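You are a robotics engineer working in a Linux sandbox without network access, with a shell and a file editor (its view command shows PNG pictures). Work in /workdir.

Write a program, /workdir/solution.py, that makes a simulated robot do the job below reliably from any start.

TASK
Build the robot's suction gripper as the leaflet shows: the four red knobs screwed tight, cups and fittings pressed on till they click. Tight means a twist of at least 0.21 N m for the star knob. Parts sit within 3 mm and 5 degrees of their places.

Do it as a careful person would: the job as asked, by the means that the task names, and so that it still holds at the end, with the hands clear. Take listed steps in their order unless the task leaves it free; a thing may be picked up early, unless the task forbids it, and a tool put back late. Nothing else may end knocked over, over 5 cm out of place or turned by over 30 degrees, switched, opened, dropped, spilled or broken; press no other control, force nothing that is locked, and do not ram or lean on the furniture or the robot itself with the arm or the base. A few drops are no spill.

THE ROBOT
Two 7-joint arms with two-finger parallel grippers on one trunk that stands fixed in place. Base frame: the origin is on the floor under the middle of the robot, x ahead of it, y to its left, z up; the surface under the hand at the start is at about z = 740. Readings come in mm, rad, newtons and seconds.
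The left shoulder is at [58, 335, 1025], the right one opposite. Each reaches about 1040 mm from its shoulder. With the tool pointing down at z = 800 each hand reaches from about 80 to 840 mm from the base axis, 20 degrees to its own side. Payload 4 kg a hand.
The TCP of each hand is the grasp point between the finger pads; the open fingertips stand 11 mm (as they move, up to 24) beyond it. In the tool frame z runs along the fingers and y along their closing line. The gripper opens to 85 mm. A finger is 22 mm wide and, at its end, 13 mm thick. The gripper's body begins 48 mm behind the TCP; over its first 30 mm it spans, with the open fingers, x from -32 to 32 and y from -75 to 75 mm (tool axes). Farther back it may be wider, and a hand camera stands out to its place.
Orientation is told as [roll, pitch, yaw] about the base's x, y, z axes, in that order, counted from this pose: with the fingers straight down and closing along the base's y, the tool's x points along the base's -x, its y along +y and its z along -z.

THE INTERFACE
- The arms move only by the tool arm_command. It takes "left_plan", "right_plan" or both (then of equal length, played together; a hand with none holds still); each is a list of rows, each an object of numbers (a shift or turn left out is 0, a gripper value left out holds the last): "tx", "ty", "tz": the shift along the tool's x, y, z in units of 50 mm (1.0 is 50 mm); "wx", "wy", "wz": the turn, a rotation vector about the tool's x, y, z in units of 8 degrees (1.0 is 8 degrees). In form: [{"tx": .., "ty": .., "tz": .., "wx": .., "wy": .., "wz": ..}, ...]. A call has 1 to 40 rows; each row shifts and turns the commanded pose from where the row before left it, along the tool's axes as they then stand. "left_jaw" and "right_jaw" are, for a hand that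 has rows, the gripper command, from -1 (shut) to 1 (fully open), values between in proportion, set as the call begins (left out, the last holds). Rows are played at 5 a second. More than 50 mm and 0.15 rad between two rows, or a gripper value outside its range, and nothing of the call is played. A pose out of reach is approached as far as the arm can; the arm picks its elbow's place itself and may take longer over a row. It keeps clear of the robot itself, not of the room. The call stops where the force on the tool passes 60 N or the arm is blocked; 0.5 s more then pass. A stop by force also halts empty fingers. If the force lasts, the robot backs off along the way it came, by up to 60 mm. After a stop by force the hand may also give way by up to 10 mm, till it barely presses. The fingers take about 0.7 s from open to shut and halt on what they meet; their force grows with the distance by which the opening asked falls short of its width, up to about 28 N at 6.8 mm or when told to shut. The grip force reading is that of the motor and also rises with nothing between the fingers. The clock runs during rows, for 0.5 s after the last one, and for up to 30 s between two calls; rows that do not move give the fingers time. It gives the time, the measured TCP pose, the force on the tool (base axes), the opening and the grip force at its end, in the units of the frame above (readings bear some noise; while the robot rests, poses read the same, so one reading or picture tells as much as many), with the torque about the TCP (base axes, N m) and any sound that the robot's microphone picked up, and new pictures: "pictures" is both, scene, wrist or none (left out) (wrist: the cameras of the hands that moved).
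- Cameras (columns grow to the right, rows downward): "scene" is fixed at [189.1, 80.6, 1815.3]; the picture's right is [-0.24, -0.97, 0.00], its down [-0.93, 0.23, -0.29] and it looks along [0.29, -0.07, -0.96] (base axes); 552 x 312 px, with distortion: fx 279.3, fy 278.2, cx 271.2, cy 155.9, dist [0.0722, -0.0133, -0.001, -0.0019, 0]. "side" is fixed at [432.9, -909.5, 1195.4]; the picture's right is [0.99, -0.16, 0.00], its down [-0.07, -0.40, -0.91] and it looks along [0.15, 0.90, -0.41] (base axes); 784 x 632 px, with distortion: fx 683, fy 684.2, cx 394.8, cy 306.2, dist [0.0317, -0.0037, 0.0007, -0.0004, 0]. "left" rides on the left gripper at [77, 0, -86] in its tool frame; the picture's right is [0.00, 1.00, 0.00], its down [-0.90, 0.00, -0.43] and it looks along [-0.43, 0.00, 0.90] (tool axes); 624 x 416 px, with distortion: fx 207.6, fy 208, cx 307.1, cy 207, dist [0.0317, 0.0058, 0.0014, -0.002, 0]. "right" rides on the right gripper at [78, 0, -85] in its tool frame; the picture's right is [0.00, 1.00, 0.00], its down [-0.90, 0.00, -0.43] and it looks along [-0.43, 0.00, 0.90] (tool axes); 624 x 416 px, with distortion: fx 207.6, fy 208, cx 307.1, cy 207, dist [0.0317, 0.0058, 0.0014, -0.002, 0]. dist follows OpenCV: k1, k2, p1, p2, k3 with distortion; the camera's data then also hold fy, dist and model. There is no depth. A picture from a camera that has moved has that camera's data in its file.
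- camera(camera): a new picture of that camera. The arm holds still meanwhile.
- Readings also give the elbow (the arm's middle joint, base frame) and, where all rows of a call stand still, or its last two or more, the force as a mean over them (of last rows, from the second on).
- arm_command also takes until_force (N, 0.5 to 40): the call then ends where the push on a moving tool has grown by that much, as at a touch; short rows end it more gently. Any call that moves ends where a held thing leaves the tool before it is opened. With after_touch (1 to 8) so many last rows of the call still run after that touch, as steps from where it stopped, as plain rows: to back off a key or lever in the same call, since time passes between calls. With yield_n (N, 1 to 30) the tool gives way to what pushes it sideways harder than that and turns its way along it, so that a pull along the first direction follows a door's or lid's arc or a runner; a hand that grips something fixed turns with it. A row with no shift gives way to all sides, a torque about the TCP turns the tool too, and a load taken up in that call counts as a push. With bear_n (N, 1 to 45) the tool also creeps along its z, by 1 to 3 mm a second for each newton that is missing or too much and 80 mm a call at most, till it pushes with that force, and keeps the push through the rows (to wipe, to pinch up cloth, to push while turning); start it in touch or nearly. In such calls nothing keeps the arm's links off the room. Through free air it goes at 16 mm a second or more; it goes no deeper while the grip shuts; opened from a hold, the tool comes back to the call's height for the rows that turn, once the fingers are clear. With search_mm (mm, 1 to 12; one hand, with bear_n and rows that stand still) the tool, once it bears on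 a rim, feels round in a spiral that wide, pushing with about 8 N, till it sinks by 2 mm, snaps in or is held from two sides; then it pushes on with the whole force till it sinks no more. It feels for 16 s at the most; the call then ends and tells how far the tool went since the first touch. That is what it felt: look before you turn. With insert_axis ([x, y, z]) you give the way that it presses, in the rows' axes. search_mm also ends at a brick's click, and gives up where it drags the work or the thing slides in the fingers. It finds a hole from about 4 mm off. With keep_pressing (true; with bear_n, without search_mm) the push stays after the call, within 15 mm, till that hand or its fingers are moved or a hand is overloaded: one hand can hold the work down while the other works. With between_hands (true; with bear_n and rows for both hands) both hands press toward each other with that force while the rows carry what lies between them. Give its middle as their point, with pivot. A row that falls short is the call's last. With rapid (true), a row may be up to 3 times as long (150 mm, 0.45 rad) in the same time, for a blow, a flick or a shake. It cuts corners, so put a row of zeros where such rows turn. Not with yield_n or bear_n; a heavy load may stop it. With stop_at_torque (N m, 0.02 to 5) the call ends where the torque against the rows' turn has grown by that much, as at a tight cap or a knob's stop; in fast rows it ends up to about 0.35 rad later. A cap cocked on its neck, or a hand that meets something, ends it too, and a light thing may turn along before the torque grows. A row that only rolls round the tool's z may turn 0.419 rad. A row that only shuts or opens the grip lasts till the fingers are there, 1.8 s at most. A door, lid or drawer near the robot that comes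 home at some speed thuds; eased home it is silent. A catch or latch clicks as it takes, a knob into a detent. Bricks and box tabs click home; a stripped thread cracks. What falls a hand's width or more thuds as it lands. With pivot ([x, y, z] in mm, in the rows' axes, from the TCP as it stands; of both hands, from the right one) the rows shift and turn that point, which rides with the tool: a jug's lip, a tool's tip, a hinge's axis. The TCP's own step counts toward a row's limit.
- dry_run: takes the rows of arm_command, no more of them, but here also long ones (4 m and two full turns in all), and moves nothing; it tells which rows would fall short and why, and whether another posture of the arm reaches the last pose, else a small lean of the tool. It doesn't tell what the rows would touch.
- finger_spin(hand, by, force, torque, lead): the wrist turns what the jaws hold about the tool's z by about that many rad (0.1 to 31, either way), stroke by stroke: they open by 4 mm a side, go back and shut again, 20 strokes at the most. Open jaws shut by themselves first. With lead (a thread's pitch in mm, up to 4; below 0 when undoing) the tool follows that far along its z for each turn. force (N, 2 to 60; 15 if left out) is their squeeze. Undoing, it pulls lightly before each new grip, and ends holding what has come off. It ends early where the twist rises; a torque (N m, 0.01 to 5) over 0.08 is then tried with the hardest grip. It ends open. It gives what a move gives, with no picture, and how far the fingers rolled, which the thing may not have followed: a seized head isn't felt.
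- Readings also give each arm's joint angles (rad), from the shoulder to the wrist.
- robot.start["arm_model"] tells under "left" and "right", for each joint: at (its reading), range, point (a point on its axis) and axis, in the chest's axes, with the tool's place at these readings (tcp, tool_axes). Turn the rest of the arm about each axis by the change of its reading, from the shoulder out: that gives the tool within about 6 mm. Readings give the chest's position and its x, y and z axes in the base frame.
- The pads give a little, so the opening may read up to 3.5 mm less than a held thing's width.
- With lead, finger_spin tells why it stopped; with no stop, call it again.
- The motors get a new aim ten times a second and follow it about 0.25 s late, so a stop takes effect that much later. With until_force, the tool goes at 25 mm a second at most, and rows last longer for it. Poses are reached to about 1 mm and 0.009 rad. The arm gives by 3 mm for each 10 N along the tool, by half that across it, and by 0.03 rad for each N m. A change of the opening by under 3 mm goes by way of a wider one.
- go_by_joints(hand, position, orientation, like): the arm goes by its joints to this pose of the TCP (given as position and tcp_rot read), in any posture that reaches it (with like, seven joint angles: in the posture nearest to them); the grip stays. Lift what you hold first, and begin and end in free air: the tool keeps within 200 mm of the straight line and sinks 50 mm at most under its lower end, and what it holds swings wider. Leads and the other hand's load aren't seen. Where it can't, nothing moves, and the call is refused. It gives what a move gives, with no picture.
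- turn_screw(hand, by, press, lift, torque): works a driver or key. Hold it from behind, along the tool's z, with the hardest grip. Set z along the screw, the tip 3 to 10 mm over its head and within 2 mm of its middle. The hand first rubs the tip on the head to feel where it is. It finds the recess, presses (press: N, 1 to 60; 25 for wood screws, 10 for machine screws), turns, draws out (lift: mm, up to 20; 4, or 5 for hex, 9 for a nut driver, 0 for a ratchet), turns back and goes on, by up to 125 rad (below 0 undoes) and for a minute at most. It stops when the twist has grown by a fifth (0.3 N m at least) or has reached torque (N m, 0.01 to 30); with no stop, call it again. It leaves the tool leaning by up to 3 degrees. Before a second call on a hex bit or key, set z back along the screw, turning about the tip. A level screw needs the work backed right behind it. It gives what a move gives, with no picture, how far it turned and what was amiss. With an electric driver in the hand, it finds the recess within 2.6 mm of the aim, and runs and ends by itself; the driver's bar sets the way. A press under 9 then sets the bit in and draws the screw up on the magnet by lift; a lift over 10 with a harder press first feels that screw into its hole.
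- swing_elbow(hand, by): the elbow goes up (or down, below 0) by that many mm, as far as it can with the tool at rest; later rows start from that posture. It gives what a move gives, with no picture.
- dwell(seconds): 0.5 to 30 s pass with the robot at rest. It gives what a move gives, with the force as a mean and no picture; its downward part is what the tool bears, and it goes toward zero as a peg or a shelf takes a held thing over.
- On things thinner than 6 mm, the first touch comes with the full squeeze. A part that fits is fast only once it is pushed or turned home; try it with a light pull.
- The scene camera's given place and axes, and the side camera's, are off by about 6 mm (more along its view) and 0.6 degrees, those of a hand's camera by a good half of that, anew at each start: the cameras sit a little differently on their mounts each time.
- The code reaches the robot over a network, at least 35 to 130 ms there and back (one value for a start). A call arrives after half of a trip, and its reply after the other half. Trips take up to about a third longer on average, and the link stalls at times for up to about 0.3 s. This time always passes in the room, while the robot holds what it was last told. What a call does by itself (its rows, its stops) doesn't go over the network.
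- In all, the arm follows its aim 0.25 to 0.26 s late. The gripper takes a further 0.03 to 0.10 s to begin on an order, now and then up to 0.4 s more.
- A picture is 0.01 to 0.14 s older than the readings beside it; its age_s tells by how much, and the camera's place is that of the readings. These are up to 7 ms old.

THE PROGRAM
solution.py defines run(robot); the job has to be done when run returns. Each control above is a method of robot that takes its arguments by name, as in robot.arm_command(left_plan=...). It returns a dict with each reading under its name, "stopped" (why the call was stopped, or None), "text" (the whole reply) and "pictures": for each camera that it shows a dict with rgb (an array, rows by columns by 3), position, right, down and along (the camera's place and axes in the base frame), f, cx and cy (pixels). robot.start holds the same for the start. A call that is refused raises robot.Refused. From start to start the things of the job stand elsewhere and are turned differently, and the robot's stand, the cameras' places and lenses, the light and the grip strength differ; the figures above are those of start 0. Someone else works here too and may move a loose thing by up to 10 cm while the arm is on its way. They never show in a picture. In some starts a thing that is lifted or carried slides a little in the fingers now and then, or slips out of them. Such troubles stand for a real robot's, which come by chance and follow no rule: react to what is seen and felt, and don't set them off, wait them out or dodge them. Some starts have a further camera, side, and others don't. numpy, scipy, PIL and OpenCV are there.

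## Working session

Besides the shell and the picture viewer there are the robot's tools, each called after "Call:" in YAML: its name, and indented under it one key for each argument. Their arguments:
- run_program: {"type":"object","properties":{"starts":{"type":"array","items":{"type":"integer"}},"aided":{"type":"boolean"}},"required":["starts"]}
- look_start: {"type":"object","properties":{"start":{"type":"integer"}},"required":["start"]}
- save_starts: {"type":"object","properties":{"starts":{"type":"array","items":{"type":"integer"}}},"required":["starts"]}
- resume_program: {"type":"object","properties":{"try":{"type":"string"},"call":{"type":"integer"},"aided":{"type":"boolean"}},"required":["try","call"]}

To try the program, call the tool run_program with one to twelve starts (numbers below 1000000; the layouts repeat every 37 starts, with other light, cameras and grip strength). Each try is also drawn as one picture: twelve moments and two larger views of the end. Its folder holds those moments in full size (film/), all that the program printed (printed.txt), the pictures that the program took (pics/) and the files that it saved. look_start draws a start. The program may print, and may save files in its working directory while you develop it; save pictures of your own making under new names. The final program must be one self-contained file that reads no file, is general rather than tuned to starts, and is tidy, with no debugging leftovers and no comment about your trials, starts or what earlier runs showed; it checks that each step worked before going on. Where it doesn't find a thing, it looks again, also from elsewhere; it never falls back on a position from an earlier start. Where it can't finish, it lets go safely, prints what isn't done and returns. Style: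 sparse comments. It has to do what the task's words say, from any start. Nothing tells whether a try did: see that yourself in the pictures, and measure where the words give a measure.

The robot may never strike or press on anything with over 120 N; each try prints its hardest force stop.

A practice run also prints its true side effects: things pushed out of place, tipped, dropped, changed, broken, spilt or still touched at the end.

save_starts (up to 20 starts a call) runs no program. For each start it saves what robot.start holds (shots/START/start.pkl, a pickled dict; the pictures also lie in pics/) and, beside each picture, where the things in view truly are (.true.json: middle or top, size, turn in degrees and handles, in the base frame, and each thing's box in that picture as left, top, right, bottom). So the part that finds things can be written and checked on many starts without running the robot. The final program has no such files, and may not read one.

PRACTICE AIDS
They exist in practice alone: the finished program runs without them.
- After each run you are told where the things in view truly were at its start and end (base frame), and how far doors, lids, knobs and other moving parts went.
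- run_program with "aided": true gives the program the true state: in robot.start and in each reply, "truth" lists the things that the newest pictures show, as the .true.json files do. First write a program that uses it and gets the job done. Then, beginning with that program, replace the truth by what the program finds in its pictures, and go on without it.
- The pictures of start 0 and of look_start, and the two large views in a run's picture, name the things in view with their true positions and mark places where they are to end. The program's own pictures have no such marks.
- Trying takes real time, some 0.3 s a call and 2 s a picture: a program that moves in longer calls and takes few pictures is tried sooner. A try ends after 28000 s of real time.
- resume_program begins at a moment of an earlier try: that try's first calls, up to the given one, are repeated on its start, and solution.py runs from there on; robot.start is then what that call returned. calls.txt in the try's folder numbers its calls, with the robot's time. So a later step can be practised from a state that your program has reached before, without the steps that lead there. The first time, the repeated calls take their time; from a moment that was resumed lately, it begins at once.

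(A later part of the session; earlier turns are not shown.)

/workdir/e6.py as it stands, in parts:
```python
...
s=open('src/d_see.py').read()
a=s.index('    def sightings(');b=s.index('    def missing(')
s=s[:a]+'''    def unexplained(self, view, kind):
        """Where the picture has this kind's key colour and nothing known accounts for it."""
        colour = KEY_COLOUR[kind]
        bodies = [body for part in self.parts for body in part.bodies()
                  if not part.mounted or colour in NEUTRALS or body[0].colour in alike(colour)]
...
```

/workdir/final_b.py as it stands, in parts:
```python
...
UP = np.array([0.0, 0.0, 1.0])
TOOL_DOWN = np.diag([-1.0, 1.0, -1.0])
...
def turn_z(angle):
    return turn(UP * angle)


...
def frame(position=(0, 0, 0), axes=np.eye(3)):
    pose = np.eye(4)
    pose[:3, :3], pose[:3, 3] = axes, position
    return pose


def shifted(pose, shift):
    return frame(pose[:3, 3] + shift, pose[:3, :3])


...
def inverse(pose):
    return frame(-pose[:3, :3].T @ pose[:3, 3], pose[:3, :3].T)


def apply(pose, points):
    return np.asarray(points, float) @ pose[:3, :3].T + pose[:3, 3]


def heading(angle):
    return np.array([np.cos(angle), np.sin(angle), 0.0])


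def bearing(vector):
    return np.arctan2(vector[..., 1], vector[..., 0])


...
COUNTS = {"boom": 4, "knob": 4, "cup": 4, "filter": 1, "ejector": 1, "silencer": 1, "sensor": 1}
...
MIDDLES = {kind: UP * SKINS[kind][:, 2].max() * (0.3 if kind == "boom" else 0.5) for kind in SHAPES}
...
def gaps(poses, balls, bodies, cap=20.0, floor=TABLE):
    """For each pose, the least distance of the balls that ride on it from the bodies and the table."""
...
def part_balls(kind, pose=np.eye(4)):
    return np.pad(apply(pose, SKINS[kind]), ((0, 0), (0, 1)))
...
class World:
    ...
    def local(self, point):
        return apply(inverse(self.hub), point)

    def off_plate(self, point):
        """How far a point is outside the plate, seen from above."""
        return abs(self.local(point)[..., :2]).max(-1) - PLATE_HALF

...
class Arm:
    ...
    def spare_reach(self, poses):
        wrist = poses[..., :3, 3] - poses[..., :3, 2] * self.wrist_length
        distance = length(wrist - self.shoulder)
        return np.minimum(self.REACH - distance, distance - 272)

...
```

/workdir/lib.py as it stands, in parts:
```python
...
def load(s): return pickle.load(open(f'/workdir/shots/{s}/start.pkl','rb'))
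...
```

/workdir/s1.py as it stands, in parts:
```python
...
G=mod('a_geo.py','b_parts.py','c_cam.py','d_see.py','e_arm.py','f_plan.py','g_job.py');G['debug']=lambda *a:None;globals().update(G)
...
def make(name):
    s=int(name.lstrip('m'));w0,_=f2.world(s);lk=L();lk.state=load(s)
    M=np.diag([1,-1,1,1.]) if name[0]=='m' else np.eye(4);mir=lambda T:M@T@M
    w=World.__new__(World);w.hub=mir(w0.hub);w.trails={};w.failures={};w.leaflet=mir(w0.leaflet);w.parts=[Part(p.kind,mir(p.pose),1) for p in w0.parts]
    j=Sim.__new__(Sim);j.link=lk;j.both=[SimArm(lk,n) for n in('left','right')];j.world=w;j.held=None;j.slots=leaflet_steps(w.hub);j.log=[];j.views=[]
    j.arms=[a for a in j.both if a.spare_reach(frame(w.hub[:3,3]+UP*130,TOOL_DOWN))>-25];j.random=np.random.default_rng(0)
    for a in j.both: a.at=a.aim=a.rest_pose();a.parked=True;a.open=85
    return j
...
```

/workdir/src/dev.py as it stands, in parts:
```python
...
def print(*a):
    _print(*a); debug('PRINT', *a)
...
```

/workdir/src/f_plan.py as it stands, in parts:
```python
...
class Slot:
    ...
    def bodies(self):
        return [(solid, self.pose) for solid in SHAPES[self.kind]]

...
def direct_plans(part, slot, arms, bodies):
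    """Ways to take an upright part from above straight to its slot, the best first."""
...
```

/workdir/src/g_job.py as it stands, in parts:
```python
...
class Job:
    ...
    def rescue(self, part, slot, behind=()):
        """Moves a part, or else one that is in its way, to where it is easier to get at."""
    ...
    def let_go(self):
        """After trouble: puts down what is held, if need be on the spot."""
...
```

Call:
run_program:
  starts: [329,305,306,307,308,309,310,311,312,313,314,315]

```text
start 329: the program ran to its end; ended at 1172 s after 571 calls; force stops 0; side effects: none; picture: runs/044_start329/film.png
truly, at the start (base frame, mm): gripper boom middle [669.0, -195.0, 755.0], turned -101.0 degrees; gripper boom middle [823.0, -110.0, 755.0], turned -38.0 degrees; gripper boom middle [803.0, -276.0, 755.0], turned -146.0 degrees; gripper boom middle [998.0, -343.0, 755.0], turned 129.0 degrees; star knob middle [658.0, -374.0, 750.0], turned 107.0 degrees; bellows cup middle [487.0, -680.0, 755.0], turned 23.0 degrees; star knob middle [657.0, -570.0, 750.0], turned 142.0 degrees; bellows cup middle [476.0, -358.0, 755.0], turned 101.0 degrees; star knob middle [423.0, -648.0, 750.0], turned 88.0 degrees; bellows cup middle [541.0, -749.0, 755.0], turned 101.0 degrees; star knob middle [557.0, -338.0, 750.0], turned -63.0 degrees; bellows cup middle [496.0, -803.0, 755.0], turned -137.0 degrees; vacuum filter middle [444.0, -556.0, 761.0], turned -57.0 degrees; vacuum ejector middle [444.0, -760.0, 760.0], turned 87.0 degrees; exhaust silencer middle [353.0, -409.0, 759.0], turned 18.0 degrees; panel sensor middle [331.0, -571.0, 763.0], turned -99.0 degrees
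truly, at the end (base frame, mm): gripper boom middle [649.0, -466.0, 815.0], turned 0.0 degrees; gripper boom middle [537.0, -355.0, 815.0], turned 90.0 degrees; gripper boom middle [426.0, -467.0, 815.0], turned -180.0 degrees; gripper boom middle [537.0, -579.0, 815.0], turned -90.0 degrees; star knob middle [612.0, -467.0, 826.0], turned 151.0 degrees; bellows cup middle [537.0, -618.0, 836.0], turned 8.0 degrees; star knob middle [537.0, -542.0, 826.0], turned 140.0 degrees; bellows cup middle [688.0, -466.0, 836.0], turned 130.0 degrees; star knob middle [537.0, -392.0, 826.0], turned 93.0 degrees; bellows cup middle [537.0, -316.0, 836.0], turned 131.0 degrees; star knob middle [462.0, -467.0, 826.0], turned -41.0 degrees; bellows cup middle [387.0, -467.0, 836.0], turned -106.0 degrees; vacuum filter middle [580.0, -509.0, 821.0], turned -71.0 degrees; vacuum ejector middle [537.0, -467.0, 821.0], turned -135.0 degrees; exhaust silencer middle [525.0, -479.0, 851.0], turned 19.0 degrees; panel sensor middle [495.0, -424.0, 824.0], turned -69.0 degrees
The gripper is built.

start 305: the program ran to its end; ended at 1205 s after 562 calls; force stops 0; side effects: none; picture: runs/044_start305/film.png
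truly, at the start (base frame, mm): gripper boom middle [501.0, 322.0, 755.0], turned 173.0 degrees; gripper boom middle [530.0, 440.0, 755.0], turned 28.0 degrees; gripper boom middle [321.0, 524.0, 755.0], turned 115.0 degrees; gripper boom middle [634.0, 367.0, 755.0], turned 88.0 degrees; star knob middle [389.0, 330.0, 750.0], turned -2.0 degrees; bellows cup middle [406.0, -110.0, 755.0], turned -80.0 degrees; star knob middle [352.0, 74.0, 750.0], turned -57.0 degrees; bellows cup middle [588.0, -81.0, 755.0], turned 93.0 degrees; star knob middle [342.0, 177.0, 750.0], turned -91.0 degrees; bellows cup middle [367.0, -14.0, 755.0], turned 79.0 degrees; star knob middle [569.0, 84.0, 750.0], turned -98.0 degrees; bellows cup middle [605.0, 159.0, 755.0], turned 115.0 degrees; vacuum filter middle [591.0, -17.0, 761.0], turned -113.0 degrees; vacuum ejector middle [316.0, -132.0, 760.0], turned -70.0 degrees; exhaust silencer middle [637.0, 67.0, 759.0], turned -73.0 degrees; panel sensor middle [586.0, -137.0, 763.0], turned -88.0 degrees
truly, at the end (base frame, mm): gripper boom middle [539.0, 229.0, 815.0], turned 45.0 degrees; gripper boom middle [381.0, 71.0, 815.0], turned -135.0 degrees; gripper boom middle [381.0, 228.0, 815.0], turned 135.0 degrees; gripper boom middle [539.0, 70.0, 815.0], turned -45.0 degrees; star knob middle [513.0, 203.0, 826.0], turned -50.0 degrees; bellows cup middle [354.0, 43.0, 836.0], turned -79.0 degrees; star knob middle [407.0, 97.0, 826.0], turned -3.0 degrees; bellows cup middle [566.0, 42.0, 836.0], turned 93.0 degrees; star knob middle [513.0, 97.0, 826.0], turned -53.0 degrees; bellows cup middle [353.0, 256.0, 836.0], turned 109.0 degrees; star knob middle [407.0, 203.0, 826.0], turned -167.0 degrees; bellows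 cup middle [566.0, 256.0, 836.0], turned 130.0 degrees; vacuum filter middle [520.0, 150.0, 821.0], turned -157.0 degrees; vacuum ejector middle [460.0, 150.0, 821.0], turned -90.0 degrees; exhaust silencer middle [460.0, 132.0, 851.0], turned -72.0 degrees; panel sensor middle [400.0, 150.0, 824.0], turned -88.0 degrees
The gripper is built.

start 306: the program ran to its end; ended at 1531 s after 716 calls; force stops 0; side effects: none; picture: runs/044_start306/film.png
truly, at the start (base frame, mm): gripper boom middle [515.0, 146.0, 755.0], turned -106.0 degrees; gripper boom middle [830.0, 276.0, 755.0], turned 115.0 degrees; gripper boom middle [535.0, 395.0, 755.0], turned -98.0 degrees; gripper boom middle [612.0, 152.0, 755.0], turned -4.0 degrees; star knob middle [746.0, 83.0, 750.0], turned -139.0 degrees; bellows cup middle [502.0, -198.0, 755.0], turned -133.0 degrees; star knob middle [439.0, 314.0, 750.0], turned 40.0 degrees; bellows cup middle [453.0, -414.0, 755.0], turned -154.0 degrees; star knob middle [512.0, 19.0, 750.0], turned -156.0 degrees; bellows cup middle [558.0, -496.0, 755.0], turned 154.0 degrees; star knob middle [695.0, 267.0, 750.0], turned 56.0 degrees; bellows cup middle [759.0, 16.0, 755.0], turned -111.0 degrees; vacuum filter middle [805.0, -202.0, 761.0], turned -30.0 degrees; vacuum ejector middle [490.0, -306.0, 760.0], turned -87.0 degrees; exhaust silencer middle [509.0, -101.0, 759.0], turned -68.0 degrees; panel sensor middle [671.0, -354.0, 763.0], turned -16.0 degrees
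truly, at the end (base frame, mm): gripper boom middle [688.0, -129.0, 815.0], turned -45.0 degrees; gripper boom middle [531.0, 28.0, 815.0], turned 135.0 degrees; gripper boom middle [531.0, -129.0, 815.0], turned -135.0 degrees; gripper boom middle [689.0, 28.0, 815.0], turned 45.0 degrees; star knob middle [557.0, -103.0, 826.0], turned 174.0 degrees; bellows cup middle [504.0, -156.0, 836.0], turned -164.0 degrees; star knob middle [557.0, 3.0, 826.0], turned -8.0 degrees; bellows cup middle [716.0, -157.0, 836.0], turned -124.0 degrees; star knob middle [663.0, -103.0, 826.0], turned -179.0 degrees; bellows cup middle [504.0, 56.0, 836.0], turned -146.0 degrees; star knob middle [663.0, 3.0, 826.0], turned 67.0 degrees; bellows cup middle [717.0, 56.0, 836.0], turned -110.0 degrees; vacuum filter middle [670.0, -50.0, 821.0], turned 15.0 degrees; vacuum ejector middle [610.0, -50.0, 821.0], turned -90.0 degrees; exhaust silencer middle [610.0, -68.0, 851.0], turned -65.0 degrees; panel sensor middle [550.0, -50.0, 824.0], turned 29.0 degrees
the boom slipped out of the fingers; trying again.
the boom slipped out of the fingers; trying again.
The gripper is built.

start 307: the program ran to its end; ended at 1779 s after 871 calls; force stops 0; side effects: none; picture: runs/044_start307/film.png
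truly, at the start (base frame, mm): gripper boom middle [351.0, 307.0, 755.0], turned -49.0 degrees; gripper boom middle [660.0, 61.0, 755.0], turned -124.0 degrees; gripper boom middle [375.0, 10.0, 755.0], turned -91.0 degrees; gripper boom middle [482.0, 377.0, 755.0], turned 97.0 degrees; star knob middle [495.0, 51.0, 750.0], turned 27.0 degrees; bellows cup middle [636.0, -450.0, 755.0], turned 24.0 degrees; star knob middle [582.0, 188.0, 750.0], turned -41.0 degrees; bellows cup middle [691.0, -82.0, 755.0], turned -4.0 degrees; star knob middle [472.0, 191.0, 750.0], turned -180.0 degrees; bellows cup middle [565.0, -236.0, 755.0], turned 89.0 degrees; star knob middle [411.0, -115.0, 750.0], turned 67.0 degrees; bellows cup middle [439.0, -42.0, 755.0], turned -100.0 degrees; vacuum filter middle [459.0, -452.0, 761.0], turned 20.0 degrees; vacuum ejector middle [398.0, -529.0, 760.0], turned -145.0 degrees; exhaust silencer middle [512.0, -550.0, 759.0], turned -78.0 degrees; panel sensor middle [346.0, -191.0, 763.0], turned -77.0 degrees
truly, at the end (base frame, mm): gripper boom middle [589.0, -179.0, 815.0], turned -45.0 degrees; gripper boom middle [588.0, -21.0, 815.0], turned 45.0 degrees; gripper boom middle [431.0, -179.0, 815.0], turned -135.0 degrees; gripper boom middle [431.0, -22.0, 815.0], turned 136.0 degrees; star knob middle [563.0, -47.0, 826.0], turned -3.0 degrees; bellows cup middle [403.0, 6.0, 836.0], turned 119.0 degrees; star knob middle [457.0, -153.0, 826.0], turned -90.0 degrees; bellows cup middle [616.0, 7.0, 836.0], turned 11.0 degrees; star knob middle [563.0, -153.0, 826.0], turned 68.0 degrees; bellows cup middle [616.0, -206.0, 836.0], turned 29.0 degrees; star knob middle [457.0, -47.0, 826.0], turned 83.0 degrees;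 bellows cup middle [403.0, -206.0, 836.0], turned -96.0 degrees; vacuum filter middle [570.0, -100.0, 821.0], turned 64.0 degrees; vacuum ejector middle [510.0, -100.0, 821.0], turned -90.0 degrees; exhaust silencer middle [510.0, -118.0, 851.0], turned -33.0 degrees; panel sensor middle [450.0, -100.0, 824.0], turned -47.0 degrees
the cup slipped out of the fingers; trying again.
the cup is not as it was; trying again.
the knob slipped out of the fingers; trying again.
the knob slid in the fingers; trying again.
the cup slipped out of the fingers; trying again.
the filter slid in the fingers; trying again.
The gripper is built.

start 308: the program ran to its end; ended at 1163 s after 532 calls; force stops 0; side effects: none; picture: runs/044_start308/film.png
truly, at the start (base frame, mm): gripper boom middle [630.0, 108.0, 755.0], turned -51.0 degrees; gripper boom middle [515.0, 68.0, 755.0], turned -36.0 degrees; gripper boom middle [512.0, 294.0, 755.0], turned -132.0 degrees; gripper boom middle [676.0, 242.0, 755.0], turned -53.0 degrees; star knob middle [424.0, 286.0, 750.0], turned -155.0 degrees; bellows cup middle [637.0, -253.0, 755.0], turned -24.0 degrees; star knob middle [534.0, 181.0, 750.0], turned 78.0 degrees; bellows cup middle [747.0, -135.0, 755.0], turned -37.0 degrees; star knob middle [761.0, 230.0, 750.0], turned 68.0 degrees; bellows cup middle [435.0, -52.0, 755.0], turned 130.0 degrees; star knob middle [399.0, 131.0, 750.0], turned -13.0 degrees; bellows cup middle [751.0, 28.0, 755.0], turned 46.0 degrees; vacuum filter middle [620.0, -194.0, 761.0], turned -99.0 degrees; vacuum ejector middle [465.0, -265.0, 760.0], turned -163.0 degrees; exhaust silencer middle [747.0, -312.0, 759.0], turned -48.0 degrees; panel sensor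 middle [419.0, -423.0, 763.0], turned 79.0 degrees
truly, at the end (base frame, mm): gripper boom middle [639.0, 29.0, 815.0], turned 45.0 degrees; gripper boom middle [481.0, -130.0, 815.0], turned -135.0 degrees; gripper boom middle [481.0, 30.0, 815.0], turned 135.0 degrees; gripper boom middle [640.0, -129.0, 815.0], turned -45.0 degrees; star knob middle [507.0, 3.0, 826.0], turned 163.0 degrees; bellows cup middle [453.0, -158.0, 836.0], turned 51.0 degrees; star knob middle [613.0, 3.0, 826.0], turned 52.0 degrees; bellows cup middle [668.0, -157.0, 836.0], turned -37.0 degrees; star knob middle [507.0, -103.0, 826.0], turned 35.0 degrees; bellows cup middle [453.0, 57.0, 836.0], turned -170.0 degrees; star knob middle [613.0, -103.0, 826.0], turned -59.0 degrees; bellows cup middle [666.0, 56.0, 836.0], turned 107.0 degrees; vacuum filter middle [620.0, -50.0, 821.0], turned -114.0 degrees; vacuum ejector middle [560.0, -50.0, 821.0], turned -90.0 degrees; exhaust silencer middle [560.0, -68.0, 851.0], turned -30.0 degrees; panel sensor middle [500.0, -50.0, 824.0], turned 124.0 degrees
The gripper is built.

start 309: the program ran to its end; ended at 1517 s after 722 calls; force stops 0; side effects: none; picture: runs/044_start309/film.png
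truly, at the start (base frame, mm): gripper boom middle [710.0, 385.0, 755.0], turned 101.0 degrees; gripper boom middle [553.0, 118.0, 755.0], turned -165.0 degrees; gripper boom middle [867.0, 247.0, 755.0], turned 36.0 degrees; gripper boom middle [705.0, 157.0, 755.0], turned 129.0 degrees; star knob middle [552.0, 327.0, 750.0], turned -12.0 degrees; bellows cup middle [501.0, -43.0, 755.0], turned -134.0 degrees; star knob middle [461.0, 364.0, 750.0], turned 152.0 degrees; bellows cup middle [708.0, -106.0, 755.0], turned -49.0 degrees; star knob middle [431.0, 77.0, 750.0], turned 151.0 degrees; bellows cup middle [567.0, -225.0, 755.0], turned -137.0 degrees; star knob middle [551.0, 208.0, 750.0], turned 122.0 degrees; bellows cup middle [781.0, -38.0, 755.0], turned -4.0 degrees; vacuum filter middle [441.0, -394.0, 761.0], turned 138.0 degrees; vacuum ejector middle [770.0, -167.0, 760.0], turned -178.0 degrees; exhaust silencer middle [706.0, -287.0, 759.0], turned -1.0 degrees; panel sensor middle [527.0, -444.0, 763.0], turned 46.0 degrees
truly, at the end (base frame, mm): gripper boom middle [690.0, -79.0, 815.0], turned -45.0 degrees; gripper boom middle [531.0, 78.0, 815.0], turned 135.0 degrees; gripper boom middle [531.0, -79.0, 815.0], turned -135.0 degrees; gripper boom middle [689.0, 79.0, 815.0], turned 45.0 degrees; star knob middle [557.0, 53.0, 826.0], turned -82.0 degrees; bellows cup middle [503.0, 106.0, 836.0], turned -101.0 degrees; star knob middle [557.0, -53.0, 826.0], turned 111.0 degrees; bellows cup middle [504.0, -107.0, 836.0], turned 11.0 degrees; star knob middle [663.0, -53.0, 826.0], turned 129.0 degrees; bellows cup middle [717.0, -107.0, 836.0], turned -122.0 degrees; star knob middle [663.0, 53.0, 826.0], turned 132.0 degrees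; bellows cup middle [716.0, 106.0, 836.0], turned -34.0 degrees; vacuum filter middle [670.0, 0.0, 821.0], turned -162.0 degrees; vacuum ejector middle [610.0, 0.0, 821.0], turned -90.0 degrees; exhaust silencer middle [610.0, -18.0, 851.0], turned 17.0 degrees; panel sensor middle [550.0, 0.0, 824.0], turned 91.0 degrees
the cup did not click; trying again.
the filter is not as it was; trying again.
the ejector slipped out of the fingers; trying again.
the ejector slipped out of the fingers; trying again.
The gripper is built.

start 310: the program ran to its end; ended at 1381 s after 628 calls; force stops 0; side effects: none; picture: runs/044_start310/film.png
truly, at the start (base frame, mm): gripper boom middle [474.0, 255.0, 755.0], turned 83.0 degrees; gripper boom middle [379.0, 160.0, 755.0], turned 160.0 degrees; gripper boom middle [579.0, 361.0, 755.0], turned -85.0 degrees; gripper boom middle [571.0, 221.0, 755.0], turned -90.0 degrees; star knob middle [311.0, 36.0, 750.0], turned -177.0 degrees; bellows cup middle [403.0, 23.0, 755.0], turned 50.0 degrees; star knob middle [502.0, 123.0, 750.0], turned -84.0 degrees; bellows cup middle [467.0, -124.0, 755.0], turned -72.0 degrees; star knob middle [664.0, 156.0, 750.0], turned -125.0 degrees; bellows cup middle [707.0, 28.0, 755.0], turned 114.0 degrees; star knob middle [385.0, 345.0, 750.0], turned 174.0 degrees; bellows cup middle [618.0, 94.0, 755.0], turned 0.0 degrees; vacuum filter middle [395.0, -58.0, 761.0], turned -5.0 degrees; vacuum ejector middle [585.0, -330.0, 760.0], turned 16.0 degrees; exhaust silencer middle [404.0, 97.0, 759.0], turned 164.0 degrees; panel sensor middle [549.0, -174.0, 763.0], turned 25.0 degrees
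truly, at the end (base frame, mm): gripper boom middle [431.0, 78.0, 815.0], turned 136.0 degrees; gripper boom middle [589.0, -79.0, 815.0], turned -45.0 degrees; gripper boom middle [431.0, -79.0, 815.0], turned -135.0 degrees; gripper boom middle [589.0, 80.0, 815.0], turned 46.0 degrees; star knob middle [457.0, 53.0, 826.0], turned 164.0 degrees; bellows cup middle [403.0, 106.0, 836.0], turned 67.0 degrees; star knob middle [563.0, 53.0, 826.0], turned -122.0 degrees; bellows cup middle [616.0, -107.0, 836.0], turned -147.0 degrees; star knob middle [563.0, -53.0, 826.0], turned -153.0 degrees; bellows cup middle [617.0, 107.0, 836.0], turned 114.0 degrees; star knob middle [457.0, -53.0, 826.0], turned 108.0 degrees; bellows cup middle [404.0, -107.0, 836.0], turned -60.0 degrees; vacuum filter middle [570.0, 0.0, 821.0], turned 8.0 degrees; vacuum ejector middle [510.0, 0.0, 821.0], turned -90.0 degrees; exhaust silencer middle [510.0, -18.0, 851.0], turned 144.0 degrees; panel sensor middle [450.0, 0.0, 824.0], turned 40.0 degrees
the ejector slid in the fingers; trying again.
The gripper is built.

start 311: the program ran to its end; ended at 1404 s after 641 calls; force stops 0; side effects: none; picture: runs/044_start311/film.png
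truly, at the start (base frame, mm): gripper boom middle [571.0, 322.0, 755.0], turned -152.0 degrees; gripper boom middle [782.0, 118.0, 755.0], turned -74.0 degrees; gripper boom middle [782.0, 279.0, 755.0], turned -99.0 degrees; gripper boom middle [681.0, 204.0, 755.0], turned 53.0 degrees; star knob middle [493.0, 45.0, 750.0], turned -23.0 degrees; bellows cup middle [573.0, -387.0, 755.0], turned 152.0 degrees; star knob middle [691.0, 81.0, 750.0], turned -164.0 degrees; bellows cup middle [502.0, -35.0, 755.0], turned 112.0 degrees; star knob middle [526.0, 111.0, 750.0], turned -91.0 degrees; bellows cup middle [741.0, -395.0, 755.0], turned -28.0 degrees; star knob middle [449.0, 144.0, 750.0], turned -85.0 degrees; bellows cup middle [591.0, -190.0, 755.0], turned 173.0 degrees; vacuum filter middle [438.0, -389.0, 761.0], turned 120.0 degrees; vacuum ejector middle [730.0, -300.0, 760.0], turned 81.0 degrees; exhaust silencer middle [527.0, -334.0, 759.0], turned 175.0 degrees; panel sensor middle [507.0, -234.0, 763.0], turned 150.0 degrees
truly, at the end (base frame, mm): gripper boom middle [531.0, 28.0, 815.0], turned 136.0 degrees; gripper boom middle [689.0, -129.0, 815.0], turned -45.0 degrees; gripper boom middle [531.0, -129.0, 815.0], turned -135.0 degrees; gripper boom middle [690.0, 29.0, 815.0], turned 45.0 degrees; star knob middle [557.0, 3.0, 826.0], turned -71.0 degrees; bellows cup middle [503.0, 56.0, 836.0], turned -162.0 degrees; star knob middle [557.0, -103.0, 826.0], turned -130.0 degrees; bellows cup middle [504.0, -156.0, 836.0], turned 127.0 degrees; star knob middle [663.0, 3.0, 826.0], turned -117.0 degrees; bellows cup middle [717.0, -157.0, 836.0], turned 3.0 degrees; star knob middle [663.0, -103.0, 826.0], turned -109.0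 degrees; bellows cup middle [717.0, 57.0, 836.0], turned -142.0 degrees; vacuum filter middle [670.0, -50.0, 821.0], turned -180.0 degrees; vacuum ejector middle [610.0, -50.0, 821.0], turned -89.0 degrees; exhaust silencer middle [610.0, -68.0, 851.0], turned -169.0 degrees; panel sensor middle [550.0, -50.0, 824.0], turned 149.0 degrees
the filter is not as it was; trying again.
The gripper is built.

start 312: the program ran to its end; ended at 1618 s after 748 calls; force stops 0; side effects: none; picture: runs/044_start312/film.png
truly, at the start (base frame, mm): gripper boom middle [677.0, 254.0, 755.0], turned 101.0 degrees; gripper boom middle [756.0, -17.0, 755.0], turned -28.0 degrees; gripper boom middle [577.0, 285.0, 755.0], turned 5.0 degrees; gripper boom middle [655.0, 88.0, 755.0], turned 10.0 degrees; star knob middle [606.0, 156.0, 750.0], turned -173.0 degrees; bellows cup middle [502.0, -399.0, 755.0], turned -154.0 degrees; star knob middle [679.0, 155.0, 750.0], turned 25.0 degrees; bellows cup middle [695.0, -95.0, 755.0], turned 72.0 degrees; star knob middle [731.0, -208.0, 750.0], turned -22.0 degrees; bellows cup middle [495.0, -482.0, 755.0], turned 115.0 degrees; star knob middle [798.0, -97.0, 750.0], turned -25.0 degrees; bellows cup middle [781.0, -273.0, 755.0], turned 117.0 degrees; vacuum filter middle [809.0, -165.0, 761.0], turned -14.0 degrees; vacuum ejector middle [770.0, -391.0, 760.0], turned 67.0 degrees; exhaust silencer middle [538.0, -264.0, 759.0], turned -28.0 degrees; panel sensor middle [554.0, -559.0, 763.0], turned 59.0 degrees
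truly, at the end (base frame, mm): gripper boom middle [530.0, -21.0, 815.0], turned 135.0 degrees; gripper boom middle [689.0, -178.0, 815.0], turned -45.0 degrees; gripper boom middle [689.0, -21.0, 815.0], turned 45.0 degrees; gripper boom middle [531.0, -180.0, 815.0], turned -135.0 degrees; star knob middle [557.0, -47.0, 826.0], turned 163.0 degrees; bellows cup middle [717.0, -206.0, 836.0], turned -139.0 degrees; star knob middle [663.0, -47.0, 826.0], turned -15.0 degrees; bellows cup middle [503.0, -208.0, 836.0], turned 69.0 degrees; star knob middle [663.0, -153.0, 826.0], turned 9.0 degrees; bellows cup middle [503.0, 7.0, 836.0], turned 172.0 degrees; star knob middle [557.0, -153.0, 826.0], turned 6.0 degrees; bellows cup middle [717.0, 7.0, 836.0], turned 148.0 degrees; vacuum filter middle [670.0, -100.0, 821.0], turned 46.0 degrees; vacuum ejector middle [610.0, -100.0, 821.0], turned -90.0 degrees; exhaust silencer middle [610.0, -118.0, 851.0], turned 9.0 degrees; panel sensor middle [550.0, -100.0, 824.0], turned 123.0 degrees
the boom is not as it was; trying again.
the ejector slid in the fingers; trying again.
the ejector slipped out of the fingers; trying again.
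The gripper is built.

start 313: the program ran to its end; ended at 1732 s after 1215 calls; force stops 0; side effects: none; picture: runs/044_start313/film.png
truly, at the start (base frame, mm): gripper boom middle [613.0, 317.0, 755.0], turned -47.0 degrees; gripper boom middle [736.0, 326.0, 755.0], turned 3.0 degrees; gripper boom middle [751.0, 460.0, 755.0], turned -79.0 degrees; gripper boom middle [482.0, 323.0, 755.0], turned -168.0 degrees; star knob middle [816.0, 129.0, 750.0], turned 19.0 degrees; bellows cup middle [531.0, -10.0, 755.0], turned 0.0 degrees; star knob middle [483.0, 51.0, 750.0], turned 82.0 degrees; bellows cup middle [682.0, 93.0, 755.0], turned 101.0 degrees; star knob middle [782.0, 58.0, 750.0], turned 75.0 degrees; bellows cup middle [595.0, -276.0, 755.0], turned -143.0 degrees; star knob middle [586.0, 218.0, 750.0], turned 119.0 degrees; bellows cup middle [580.0, -145.0, 755.0], turned -120.0 degrees; vacuum filter middle [485.0, -178.0, 761.0], turned 147.0 degrees; vacuum ejector middle [705.0, -270.0, 760.0], turned 143.0 degrees; exhaust silencer middle [472.0, -263.0, 759.0], turned 156.0 degrees; panel sensor middle [803.0, -220.0, 763.0], turned 99.0 degrees
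truly, at the end (base frame, mm): gripper boom middle [531.0, -30.0, 815.0], turned -135.0 degrees; gripper boom middle [689.0, 129.0, 815.0], turned 45.0 degrees; gripper boom middle [689.0, -29.0, 815.0], turned -45.0 degrees; gripper boom middle [531.0, 128.0, 815.0], turned 135.0 degrees; star knob middle [557.0, 103.0, 826.0], turned 3.0 degrees; bellows cup middle [504.0, 156.0, 836.0], turned 106.0 degrees; star knob middle [663.0, -3.0, 826.0], turned 148.0 degrees; bellows cup middle [503.0, -57.0, 836.0], turned 98.0 degrees; star knob middle [557.0, -3.0, 826.0], turned 78.0 degrees; bellows cup middle [717.0, -56.0, 836.0], turned -9.0 degrees; star knob middle [663.0, 103.0, 826.0], turned 123.0 degrees; bellows cup middle [716.0, 156.0, 836.0], turned -105.0 degrees; vacuum filter middle [670.0, 50.0, 821.0], turned 147.0 degrees; vacuum ejector middle [610.0, 50.0, 821.0], turned -90.0 degrees; exhaust silencer middle [610.0, 32.0, 851.0], turned -170.0 degrees; panel sensor middle [550.0, 50.0, 824.0], turned -22.0 degrees
there is no clear way for the arm; trying again.
there is no clear way for the arm; trying again.
the arm cannot take any of the planned grips; trying again.
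there is no clear way for the arm; trying again.
there is no place to look from; trying again.
there is no place to look from; trying again.
the arm cannot take any of the planned grips; trying again.
the boom is not as it was; trying again.
the ejector slipped out of the fingers; trying again.
the ejector slipped out of the fingers; trying again.
The gripper is built.

start 314: the program ran to its end; ended at 1348 s after 604 calls; force stops 0; side effects: none; picture: runs/044_start314/film.png
truly, at the start (base frame, mm): gripper boom middle [414.0, 174.0, 755.0], turned 84.0 degrees; gripper boom middle [468.0, 35.0, 755.0], turned 175.0 degrees; gripper boom middle [563.0, 99.0, 755.0], turned 21.0 degrees; gripper boom middle [666.0, -54.0, 755.0], turned -8.0 degrees; star knob middle [707.0, 57.0, 750.0], turned -136.0 degrees; bellows cup middle [520.0, -621.0, 755.0], turned -154.0 degrees; star knob middle [553.0, 229.0, 750.0], turned -175.0 degrees; bellows cup middle [535.0, -52.0, 755.0], turned -165.0 degrees; star knob middle [411.0, -161.0, 750.0], turned -5.0 degrees; bellows cup middle [690.0, -143.0, 755.0], turned -143.0 degrees; star knob middle [854.0, 164.0, 750.0], turned -168.0 degrees; bellows cup middle [476.0, -501.0, 755.0], turned 21.0 degrees; vacuum filter middle [413.0, -328.0, 761.0], turned -9.0 degrees; vacuum ejector middle [504.0, -274.0, 760.0], turned -90.0 degrees; exhaust silencer middle [550.0, -268.0, 759.0], turned -124.0 degrees; panel sensor middle [626.0, -444.0, 763.0], turned 11.0 degrees
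truly, at the end (base frame, mm): gripper boom middle [481.0, -72.0, 815.0], turned 135.0 degrees; gripper boom middle [639.0, -229.0, 815.0], turned -45.0 degrees; gripper boom middle [638.0, -71.0, 815.0], turned 46.0 degrees; gripper boom middle [481.0, -230.0, 815.0], turned -135.0 degrees; star knob middle [613.0, -97.0, 826.0], turned -127.0 degrees; bellows cup middle [453.0, -44.0, 836.0], turned -79.0 degrees; star knob middle [507.0, -97.0, 826.0], turned 151.0 degrees; bellows cup middle [453.0, -258.0, 836.0], turned 180.0 degrees; star knob middle [613.0, -203.0, 826.0], turned 104.0 degrees; bellows cup middle [666.0, -43.0, 836.0], turned -128.0 degrees; star knob middle [507.0, -203.0, 826.0], turned 157.0 degrees; bellows cup middle [667.0, -256.0, 836.0], turned 51.0 degrees; vacuum filter middle [620.0, -150.0, 821.0], turned 36.0 degrees; vacuum ejector middle [560.0, -150.0, 821.0], turned -89.0 degrees; exhaust silencer middle [560.0, -168.0, 851.0], turned -20.0 degrees; panel sensor middle [500.0, -150.0, 824.0], turned 56.0 degrees
The gripper is built.

start 315: the program ran to its end; ended at 1298 s after 521 calls; force stops 0; side effects: none; picture: runs/044_start315/film.png
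truly, at the start (base frame, mm): gripper boom middle [760.0, 301.0, 755.0], turned 174.0 degrees; gripper boom middle [601.0, 224.0, 755.0], turned 55.0 degrees; gripper boom middle [746.0, -55.0, 755.0], turned -90.0 degrees; gripper boom middle [826.0, 175.0, 755.0], turned 116.0 degrees; star knob middle [719.0, 130.0, 750.0], turned -175.0 degrees; bellows cup middle [494.0, -508.0, 755.0], turned 109.0 degrees; star knob middle [494.0, 25.0, 750.0], turned -178.0 degrees; bellows cup middle [595.0, -506.0, 755.0], turned 14.0 degrees; star knob middle [422.0, 129.0, 750.0], turned -64.0 degrees; bellows cup middle [481.0, -251.0, 755.0], turned -41.0 degrees; star knob middle [553.0, 41.0, 750.0], turned -125.0 degrees; bellows cup middle [668.0, -246.0, 755.0], turned -159.0 degrees; vacuum filter middle [621.0, -313.0, 761.0], turned 147.0 degrees; vacuum ejector middle [779.0, -441.0, 760.0], turned 6.0 degrees; exhaust silencer middle [465.0, -159.0, 759.0], turned 69.0 degrees; panel sensor middle [758.0, -208.0, 763.0], turned 28.0 degrees
truly, at the end (base frame, mm): gripper boom middle [531.0, -22.0, 815.0], turned 135.0 degrees; gripper boom middle [690.0, -179.0, 815.0], turned -45.0 degrees; gripper boom middle [707.0, -119.0, 755.0], turned -88.0 degrees; gripper boom middle [689.0, -21.0, 815.0], turned 45.0 degrees; star knob middle [719.0, 130.0, 750.0], turned -175.0 degrees; bellows cup middle [494.0, -508.0, 755.0], turned 109.0 degrees; star knob middle [499.0, 124.0, 750.0], turned -180.0 degrees; bellows cup middle [595.0, -506.0, 755.0], turned 14.0 degrees; star knob middle [422.0, 129.0, 750.0], turned -64.0 degrees; bellows cup middle [481.0, -251.0, 755.0], turned -41.0 degrees; star knob middle [553.0, 41.0, 750.0], turned -125.0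 degrees; bellows cup middle [668.0, -246.0, 755.0], turned -159.0 degrees; vacuum filter middle [621.0, -313.0, 761.0], turned 147.0 degrees; vacuum ejector middle [779.0, -441.0, 760.0], turned 6.0 degrees; exhaust silencer middle [465.0, -159.0, 759.0], turned 69.0 degrees; panel sensor middle [751.0, -300.0, 763.0], turned 43.0 degrees
the boom is not as it was; trying again.
the boom slipped out of the fingers; trying again.
the boom slipped out of the fingers; trying again.
the boom cannot be got at; trying again.
the boom cannot be got at; trying again.
the boom slipped out of the fingers; trying again.
the boom cannot be got at; trying again.
the boom cannot be got at; trying again.
the boom cannot be got at; trying again.
the boom cannot be got at; trying again.
the boom cannot be got at; trying again.
the boom cannot be got at; trying again.
the boom cannot be got at; trying again.
the boom cannot be got at; trying again.
the boom cannot be got at; trying again.
the boom cannot be got at; trying again.
the boom cannot be got at; trying again.
the boom cannot be got at; trying again.
the boom cannot be got at; trying again.
the boom cannot be got at; trying again.
the boom cannot be got at; trying again.
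the boom cannot be got at; trying again.
the boom cannot be got at; trying again.
the boom cannot be got at; trying again.
the boom cannot be got at; trying again.
the boom cannot be got at; trying again.
Stopping: too many attempts have failed.
Not fitted: boom, knob, knob, knob, knob, cup, cup, cup, cup, filter, ejector, silencer, sensor.
```

View /workdir/runs/044_start315/film.png

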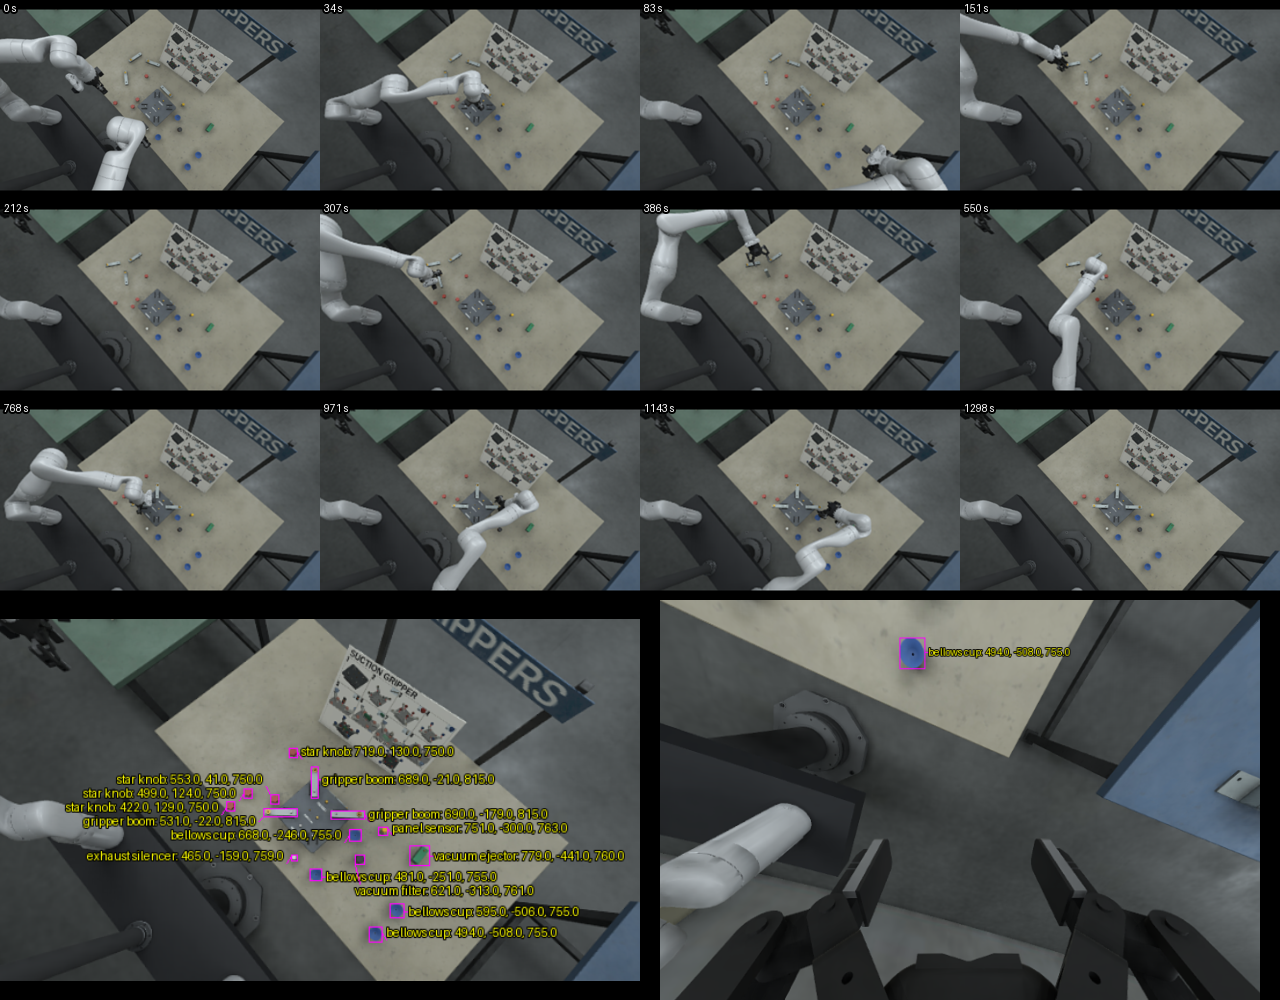

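```bash
cd /workdir; ls runs/044_start315/pics/*.png | sed 's/.*\///;s/.png//' | sort -n | tail -70 | tr '\n' ' '; echo; awk '{ if ($4=="dry_run") n++; else { if (n>6) printf "<%d dry before call %s at %s> ", n, $1, $2; n=0; if ($4=="go_by_joints") printf "[joints %s at %s] ", $1, $2} }' runs/044_start313/calls.txt
```

```text
241_right 245_right 252_right 257_right 261_right 265_right 269_right 274_right 280_right 284_right 287_right 293_right 296_right 300_right 303_right 309_left 314_left 324_left 327_left 330_left 335_left 339_left 343_left 352_left 365_left 369_left 373_left 383_left 399_left 403_left 408_left 417_left 431_right 435_right 440_right 446_left 452_right 455_right 460_right 463_right 467_right 470_right 475_right 478_right 482_right 485_right 490_right 493_right 496_right 500_right 505_right 508_right 511_right 514_right 520_right 523_right 526_right 529_right 535_right 538_right 541_right 544_right 549_right 553_right 556_right 559_right 564_right 567_right 571_right 574_right 
<63 dry before call 236 at 378.0> <63 dry before call 304 at 392.8> <9 dry before call 315 at 399.7> <9 dry before call 332 at 415.7> <9 dry before call 372 at 461.5> <36 dry before call 410 at 471.4> <55 dry before call 476 at 506.1> <9 dry before call 493 at 518.4> <9 dry before call 504 at 523.2> <54 dry before call 564 at 538.4> <28 dry before call 594 at 545.6> <54 dry before call 650 at 555.0> <9 dry before call 661 at 561.9> <10 dry before call 673 at 570.6> <9 dry before call 687 at 589.7> <10 dry before call 699 at 602.3> <9 dry before call 737 at 647.7> <10 dry before call 749 at 656.8> [joints 750 at 679.5] 
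```

```bash
cd /workdir; cat > crop2.py <<'E'
import sys,cv2,glob,json,numpy as np
r=sys.argv[1]; P=np.array(eval(sys.argv[2]),float); out=[]; lo,hi=int(sys.argv[3]),int(sys.argv[4])
for f in sorted(glob.glob(f'runs/{r}/pics/*_[lr]*.png'),key=lambda f:int(f.split('/')[-1].split('_')[0])):
    n=int(f.split('/')[-1].split('_')[0])
    if not lo<=n<=hi: continue
    im=cv2.imread(f); c=json.load(open(f[:-4]+'.json'))
    d=P-np.array(c['position']); z=d@np.array(c['along']); u=c['cx']+c['f']*(d@np.array(c['right']))/z; v=c['cy']+c['f']*(d@np.array(c['down']))/z
    if z<50 or not(30<u<594 and 20<v<290) or np.linalg.norm(d)>480: continue
    h=c['f']*130/z
    M=np.array([[h/110,0,u-h],[0,h/110,v-h]]); im=cv2.warpAffine(im,M,(220,220),flags=cv2.INTER_CUBIC|cv2.WARP_INVERSE_MAP)
    cv2.putText(im,f.split('/')[-1][:-4],(5,20),0,.6,(0,0,255),2); out.append(im)
out=out[:12]
while len(out)%6: out.append(out[0]*0)
cv2.imwrite('v/a.png',np.vstack([np.hstack(out[k:k+6]) for k in range(0,len(out),6)]))
E
python crop2.py 044_start315 "(725,-90,750)" 20 200; cat s5.py; sed -n '/def pick/,$p' s1.py
```

```text
# a part shifted by up to 100 mm (and turned): can it still be got at?  s5.py seed n
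from s1 import *
rng=np.random.default_rng(int(sys.argv[1]));G['print']=lambda m:None;bad=0;N=int(sys.argv[2]);hard=0
for n in range(N):
    lay=int(rng.integers(37));j=make(str(lay));w=j.world
    far=lambda p:min(distances([p.middle],w.leaflet_bodies(),cap=300.)[0],max(a.spare_reach(frame(p.middle,TOOL_DOWN)) for a in j.arms)+80)
    p=sorted(w.parts,key=far)[int(rng.integers(3))];slot=next(s for s in j.slots if s.kind==p.kind);old=p.pose;best=[]
    while len(best)<5:
        pose=shifted(old,heading(rng.uniform(0,6.3))*rng.uniform(60,100))@frame(axes=turn_z(rng.uniform(-.8,.8)))
        p.pose=pose
        if gaps(frame(UP*1)@pose,part_balls(p.kind),[b for b in w.bodies(p) if b[0].colour!='white'])[0]>.5 and w.on_table(apply(pose,SKINS[p.kind]),-2).all(): best.append((far(p),pose))
        elif rng.random()<.01: best.append((1e9,old))
    p.pose=pose=min(best,key=SCORE)[1];k=0;why='';t0=time.time()
    while k<6 and not direct_plans(p,slot,j.arms,w.bodies(p)):
        k+=1;p.sureness=1
        try: j.rescue(p,slot)
        except Trouble as t: p.failures+=1;why=str(t)[-14:];j.let_go()
    hard+=k>0
    if k>1: print(lay,p.kind,k,why,'local',w.local(pose[:3,3]),'leaflet',apply(inverse(w.leaflet),pose[:3,3]),'%.0f'%np.degrees(bearing((inverse(w.leaflet)@pose)[:3,0])),'spare',[round(a.spare_reach(frame(pose[:3,3],TOOL_DOWN))) for a in j.both],'%.0fs'%(time.time()-t0),flush=True)
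print('hard',hard,'of',N)
    def pick(s,plan):
        T=grip_pose(plan.part,plan.hold,plan.skew);plan.arm.move(shifted(T,plan.way_out+UP*22));plan.arm.open=plan.width;s.held=plan
        s.log.append('%s:%s%s'%(plan.part.kind[:3],plan.arm.name[0],'/%.0f'%np.degrees(lean_of(T)) if lean_of(T)>.3 else ''))
    def rake(s,part,strokes): s.log.append('RAKE(%s %.1f)'%(part.kind,strokes[0].plan.cost));Job.rake(s,part,strokes)
    def mount(s,slot,plans):
        plans=sorted(plans,key=lambda p:p.cost+.8*p.arm.parked);plan=s.choose(plans[:8]);s.pick(plan);s.log.pop()
        s.go(plan.arm,shifted(plan.place@plan.hold,UP*(slot.entry+18)));plan.arm.move(plan.place@plan.hold)
        p=plan.part;p.pose,p.mounted,slot.part=shifted(slot.pose,-UP*6*(p.kind=='knob')),True,p;s.release();s.log.append('L' if p.kind=='boom' and abs(apply(plan.hold,(0,0,20))[0]-12)<12 else '.')
    def step(s,slot):
        s.n=getattr(s,'n',0)+1
        if s.n>40: raise Done
        Job.step(s,slot)
    surveyed=True;doubts=0
    def unlatched(s): return []
if __name__=='__main__':
  for name in sys.argv[1:]:
    j=make(name);t0=time.time();G['print']=lambda m:j.log.append('['+m[:44]+']')
    try: j.build();r='ok'
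    except (Trouble,Done) as e: r='FAIL '+str(e)
    print(name,r,'%.0fs'%(time.time()-t0),' '.join(j.log).replace('. ','.')[:420],flush=True)
```

View /workdir/v/a.png

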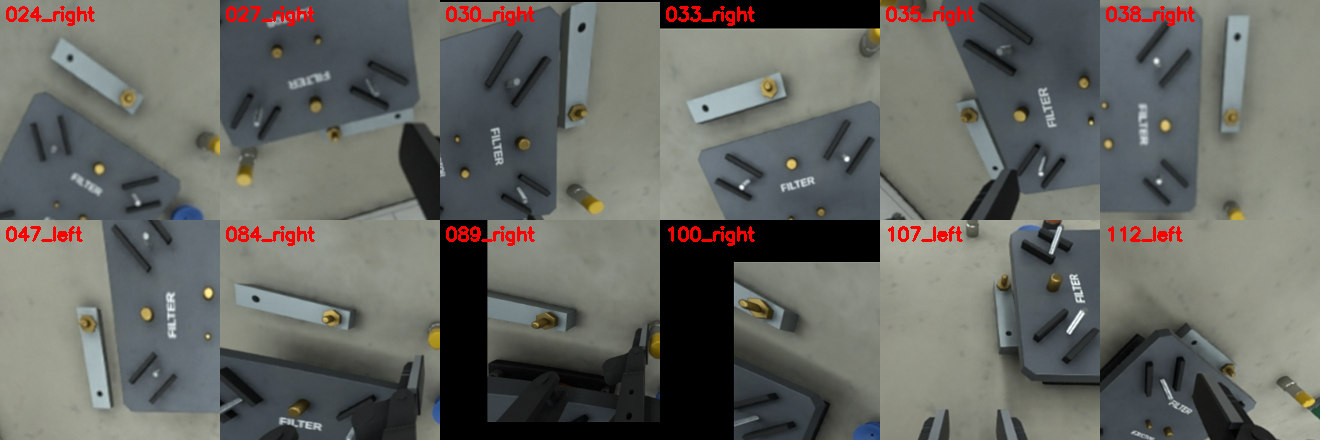

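```bash
cd /workdir; for r in runs/03[6-9]_* runs/041_*; do grep -h 'PRINT the .* \(is not as it was\)' $r/log.txt | head -1 | awk '{printf "%s:%s ", $2,$5}'; done; echo
cat > s15.py <<'E'
# a part pushed towards/under the plate at the start: s15.py seed n [kinds]
from s1 import *
rng=np.random.default_rng(int(sys.argv[1]));G['print']=lambda m:None;N=int(sys.argv[2]);bad=0
kinds=sys.argv[3].split(',') if len(sys.argv)>3 else list(COUNTS)
def case(rng):
    while True:
        lay=int(rng.integers(37));j=make(str(lay));w=j.world
        for _ in range(30):
            c=[q for q in w.parts if q.kind in kinds];p=c[rng.integers(len(c))]
            pose=shifted(p.pose,heading(rng.uniform(0,6.3))*rng.uniform(40,100))@frame(axes=turn_z(rng.uniform(-.2,.2)))
            if w.off_plate(apply(pose,MIDDLES[p.kind]))<12 and gaps(frame(UP*1)@pose,part_balls(p.kind),w.bodies(p),floor=0)[0]>0:
                p.pose=pose;return lay,j,p
if __name__=='__main__':
  for n in range(N):
    lay,j,p=case(rng);w=j.world;pose=p.pose;slot=next(s for s in j.slots if s.kind==p.kind);k=0;t0=time.time()
    while k<9 and not direct_plans(p,slot,j.arms,w.bodies(p)):
        k+=1;p.sureness=1;p.moves+=1
        try: j.rescue(p,slot)
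        except Trouble as t: p.failures+=1;j.let_go()
    bad+=k==9
    if k>4: print(n,lay,p.kind,k,'local',w.local(pose[:3,3])[:2],'%.0f'%np.degrees(bearing((inverse(w.hub)@pose)[:3,0])),'spare',[round(a.spare_reach(frame(pose[:3,3],TOOL_DOWN))) for a in j.both],' '.join(j.log)[:60],'%.0fs'%(time.time()-t0),flush=True)
  print('bad',bad,'of',N)
E
(timeout 280 python s15.py 1 30 boom > /tmp/a1.txt 2>&1 & timeout 280 python s15.py 2 40 > /tmp/a2.txt 2>&1; wait); cat /tmp/a1.txt /tmp/a2.txt
```

```text
410:boom 209:sensor 1446:silencer 227:sensor 973:cup 248:filter 229:knob 191:knob 521:cup 179:ejector 1076:ejector 1289:ejector 1317:filter 172:ejector 1406:filter 348:boom 133:knob 203:boom 997:cup 152:knob 1133:filter 93:boom 240:filter 236:knob 1542:silencer 1078:ejector 
21 19 boom 5 local [98. -8.] -90 spare [-59, 36] cup:r sen:r RAKE(boom 5.3) boo:r RAKE(boom 3.4) boo:r boo:l/ 30s
bad 0 of 30
bad 0 of 40
```

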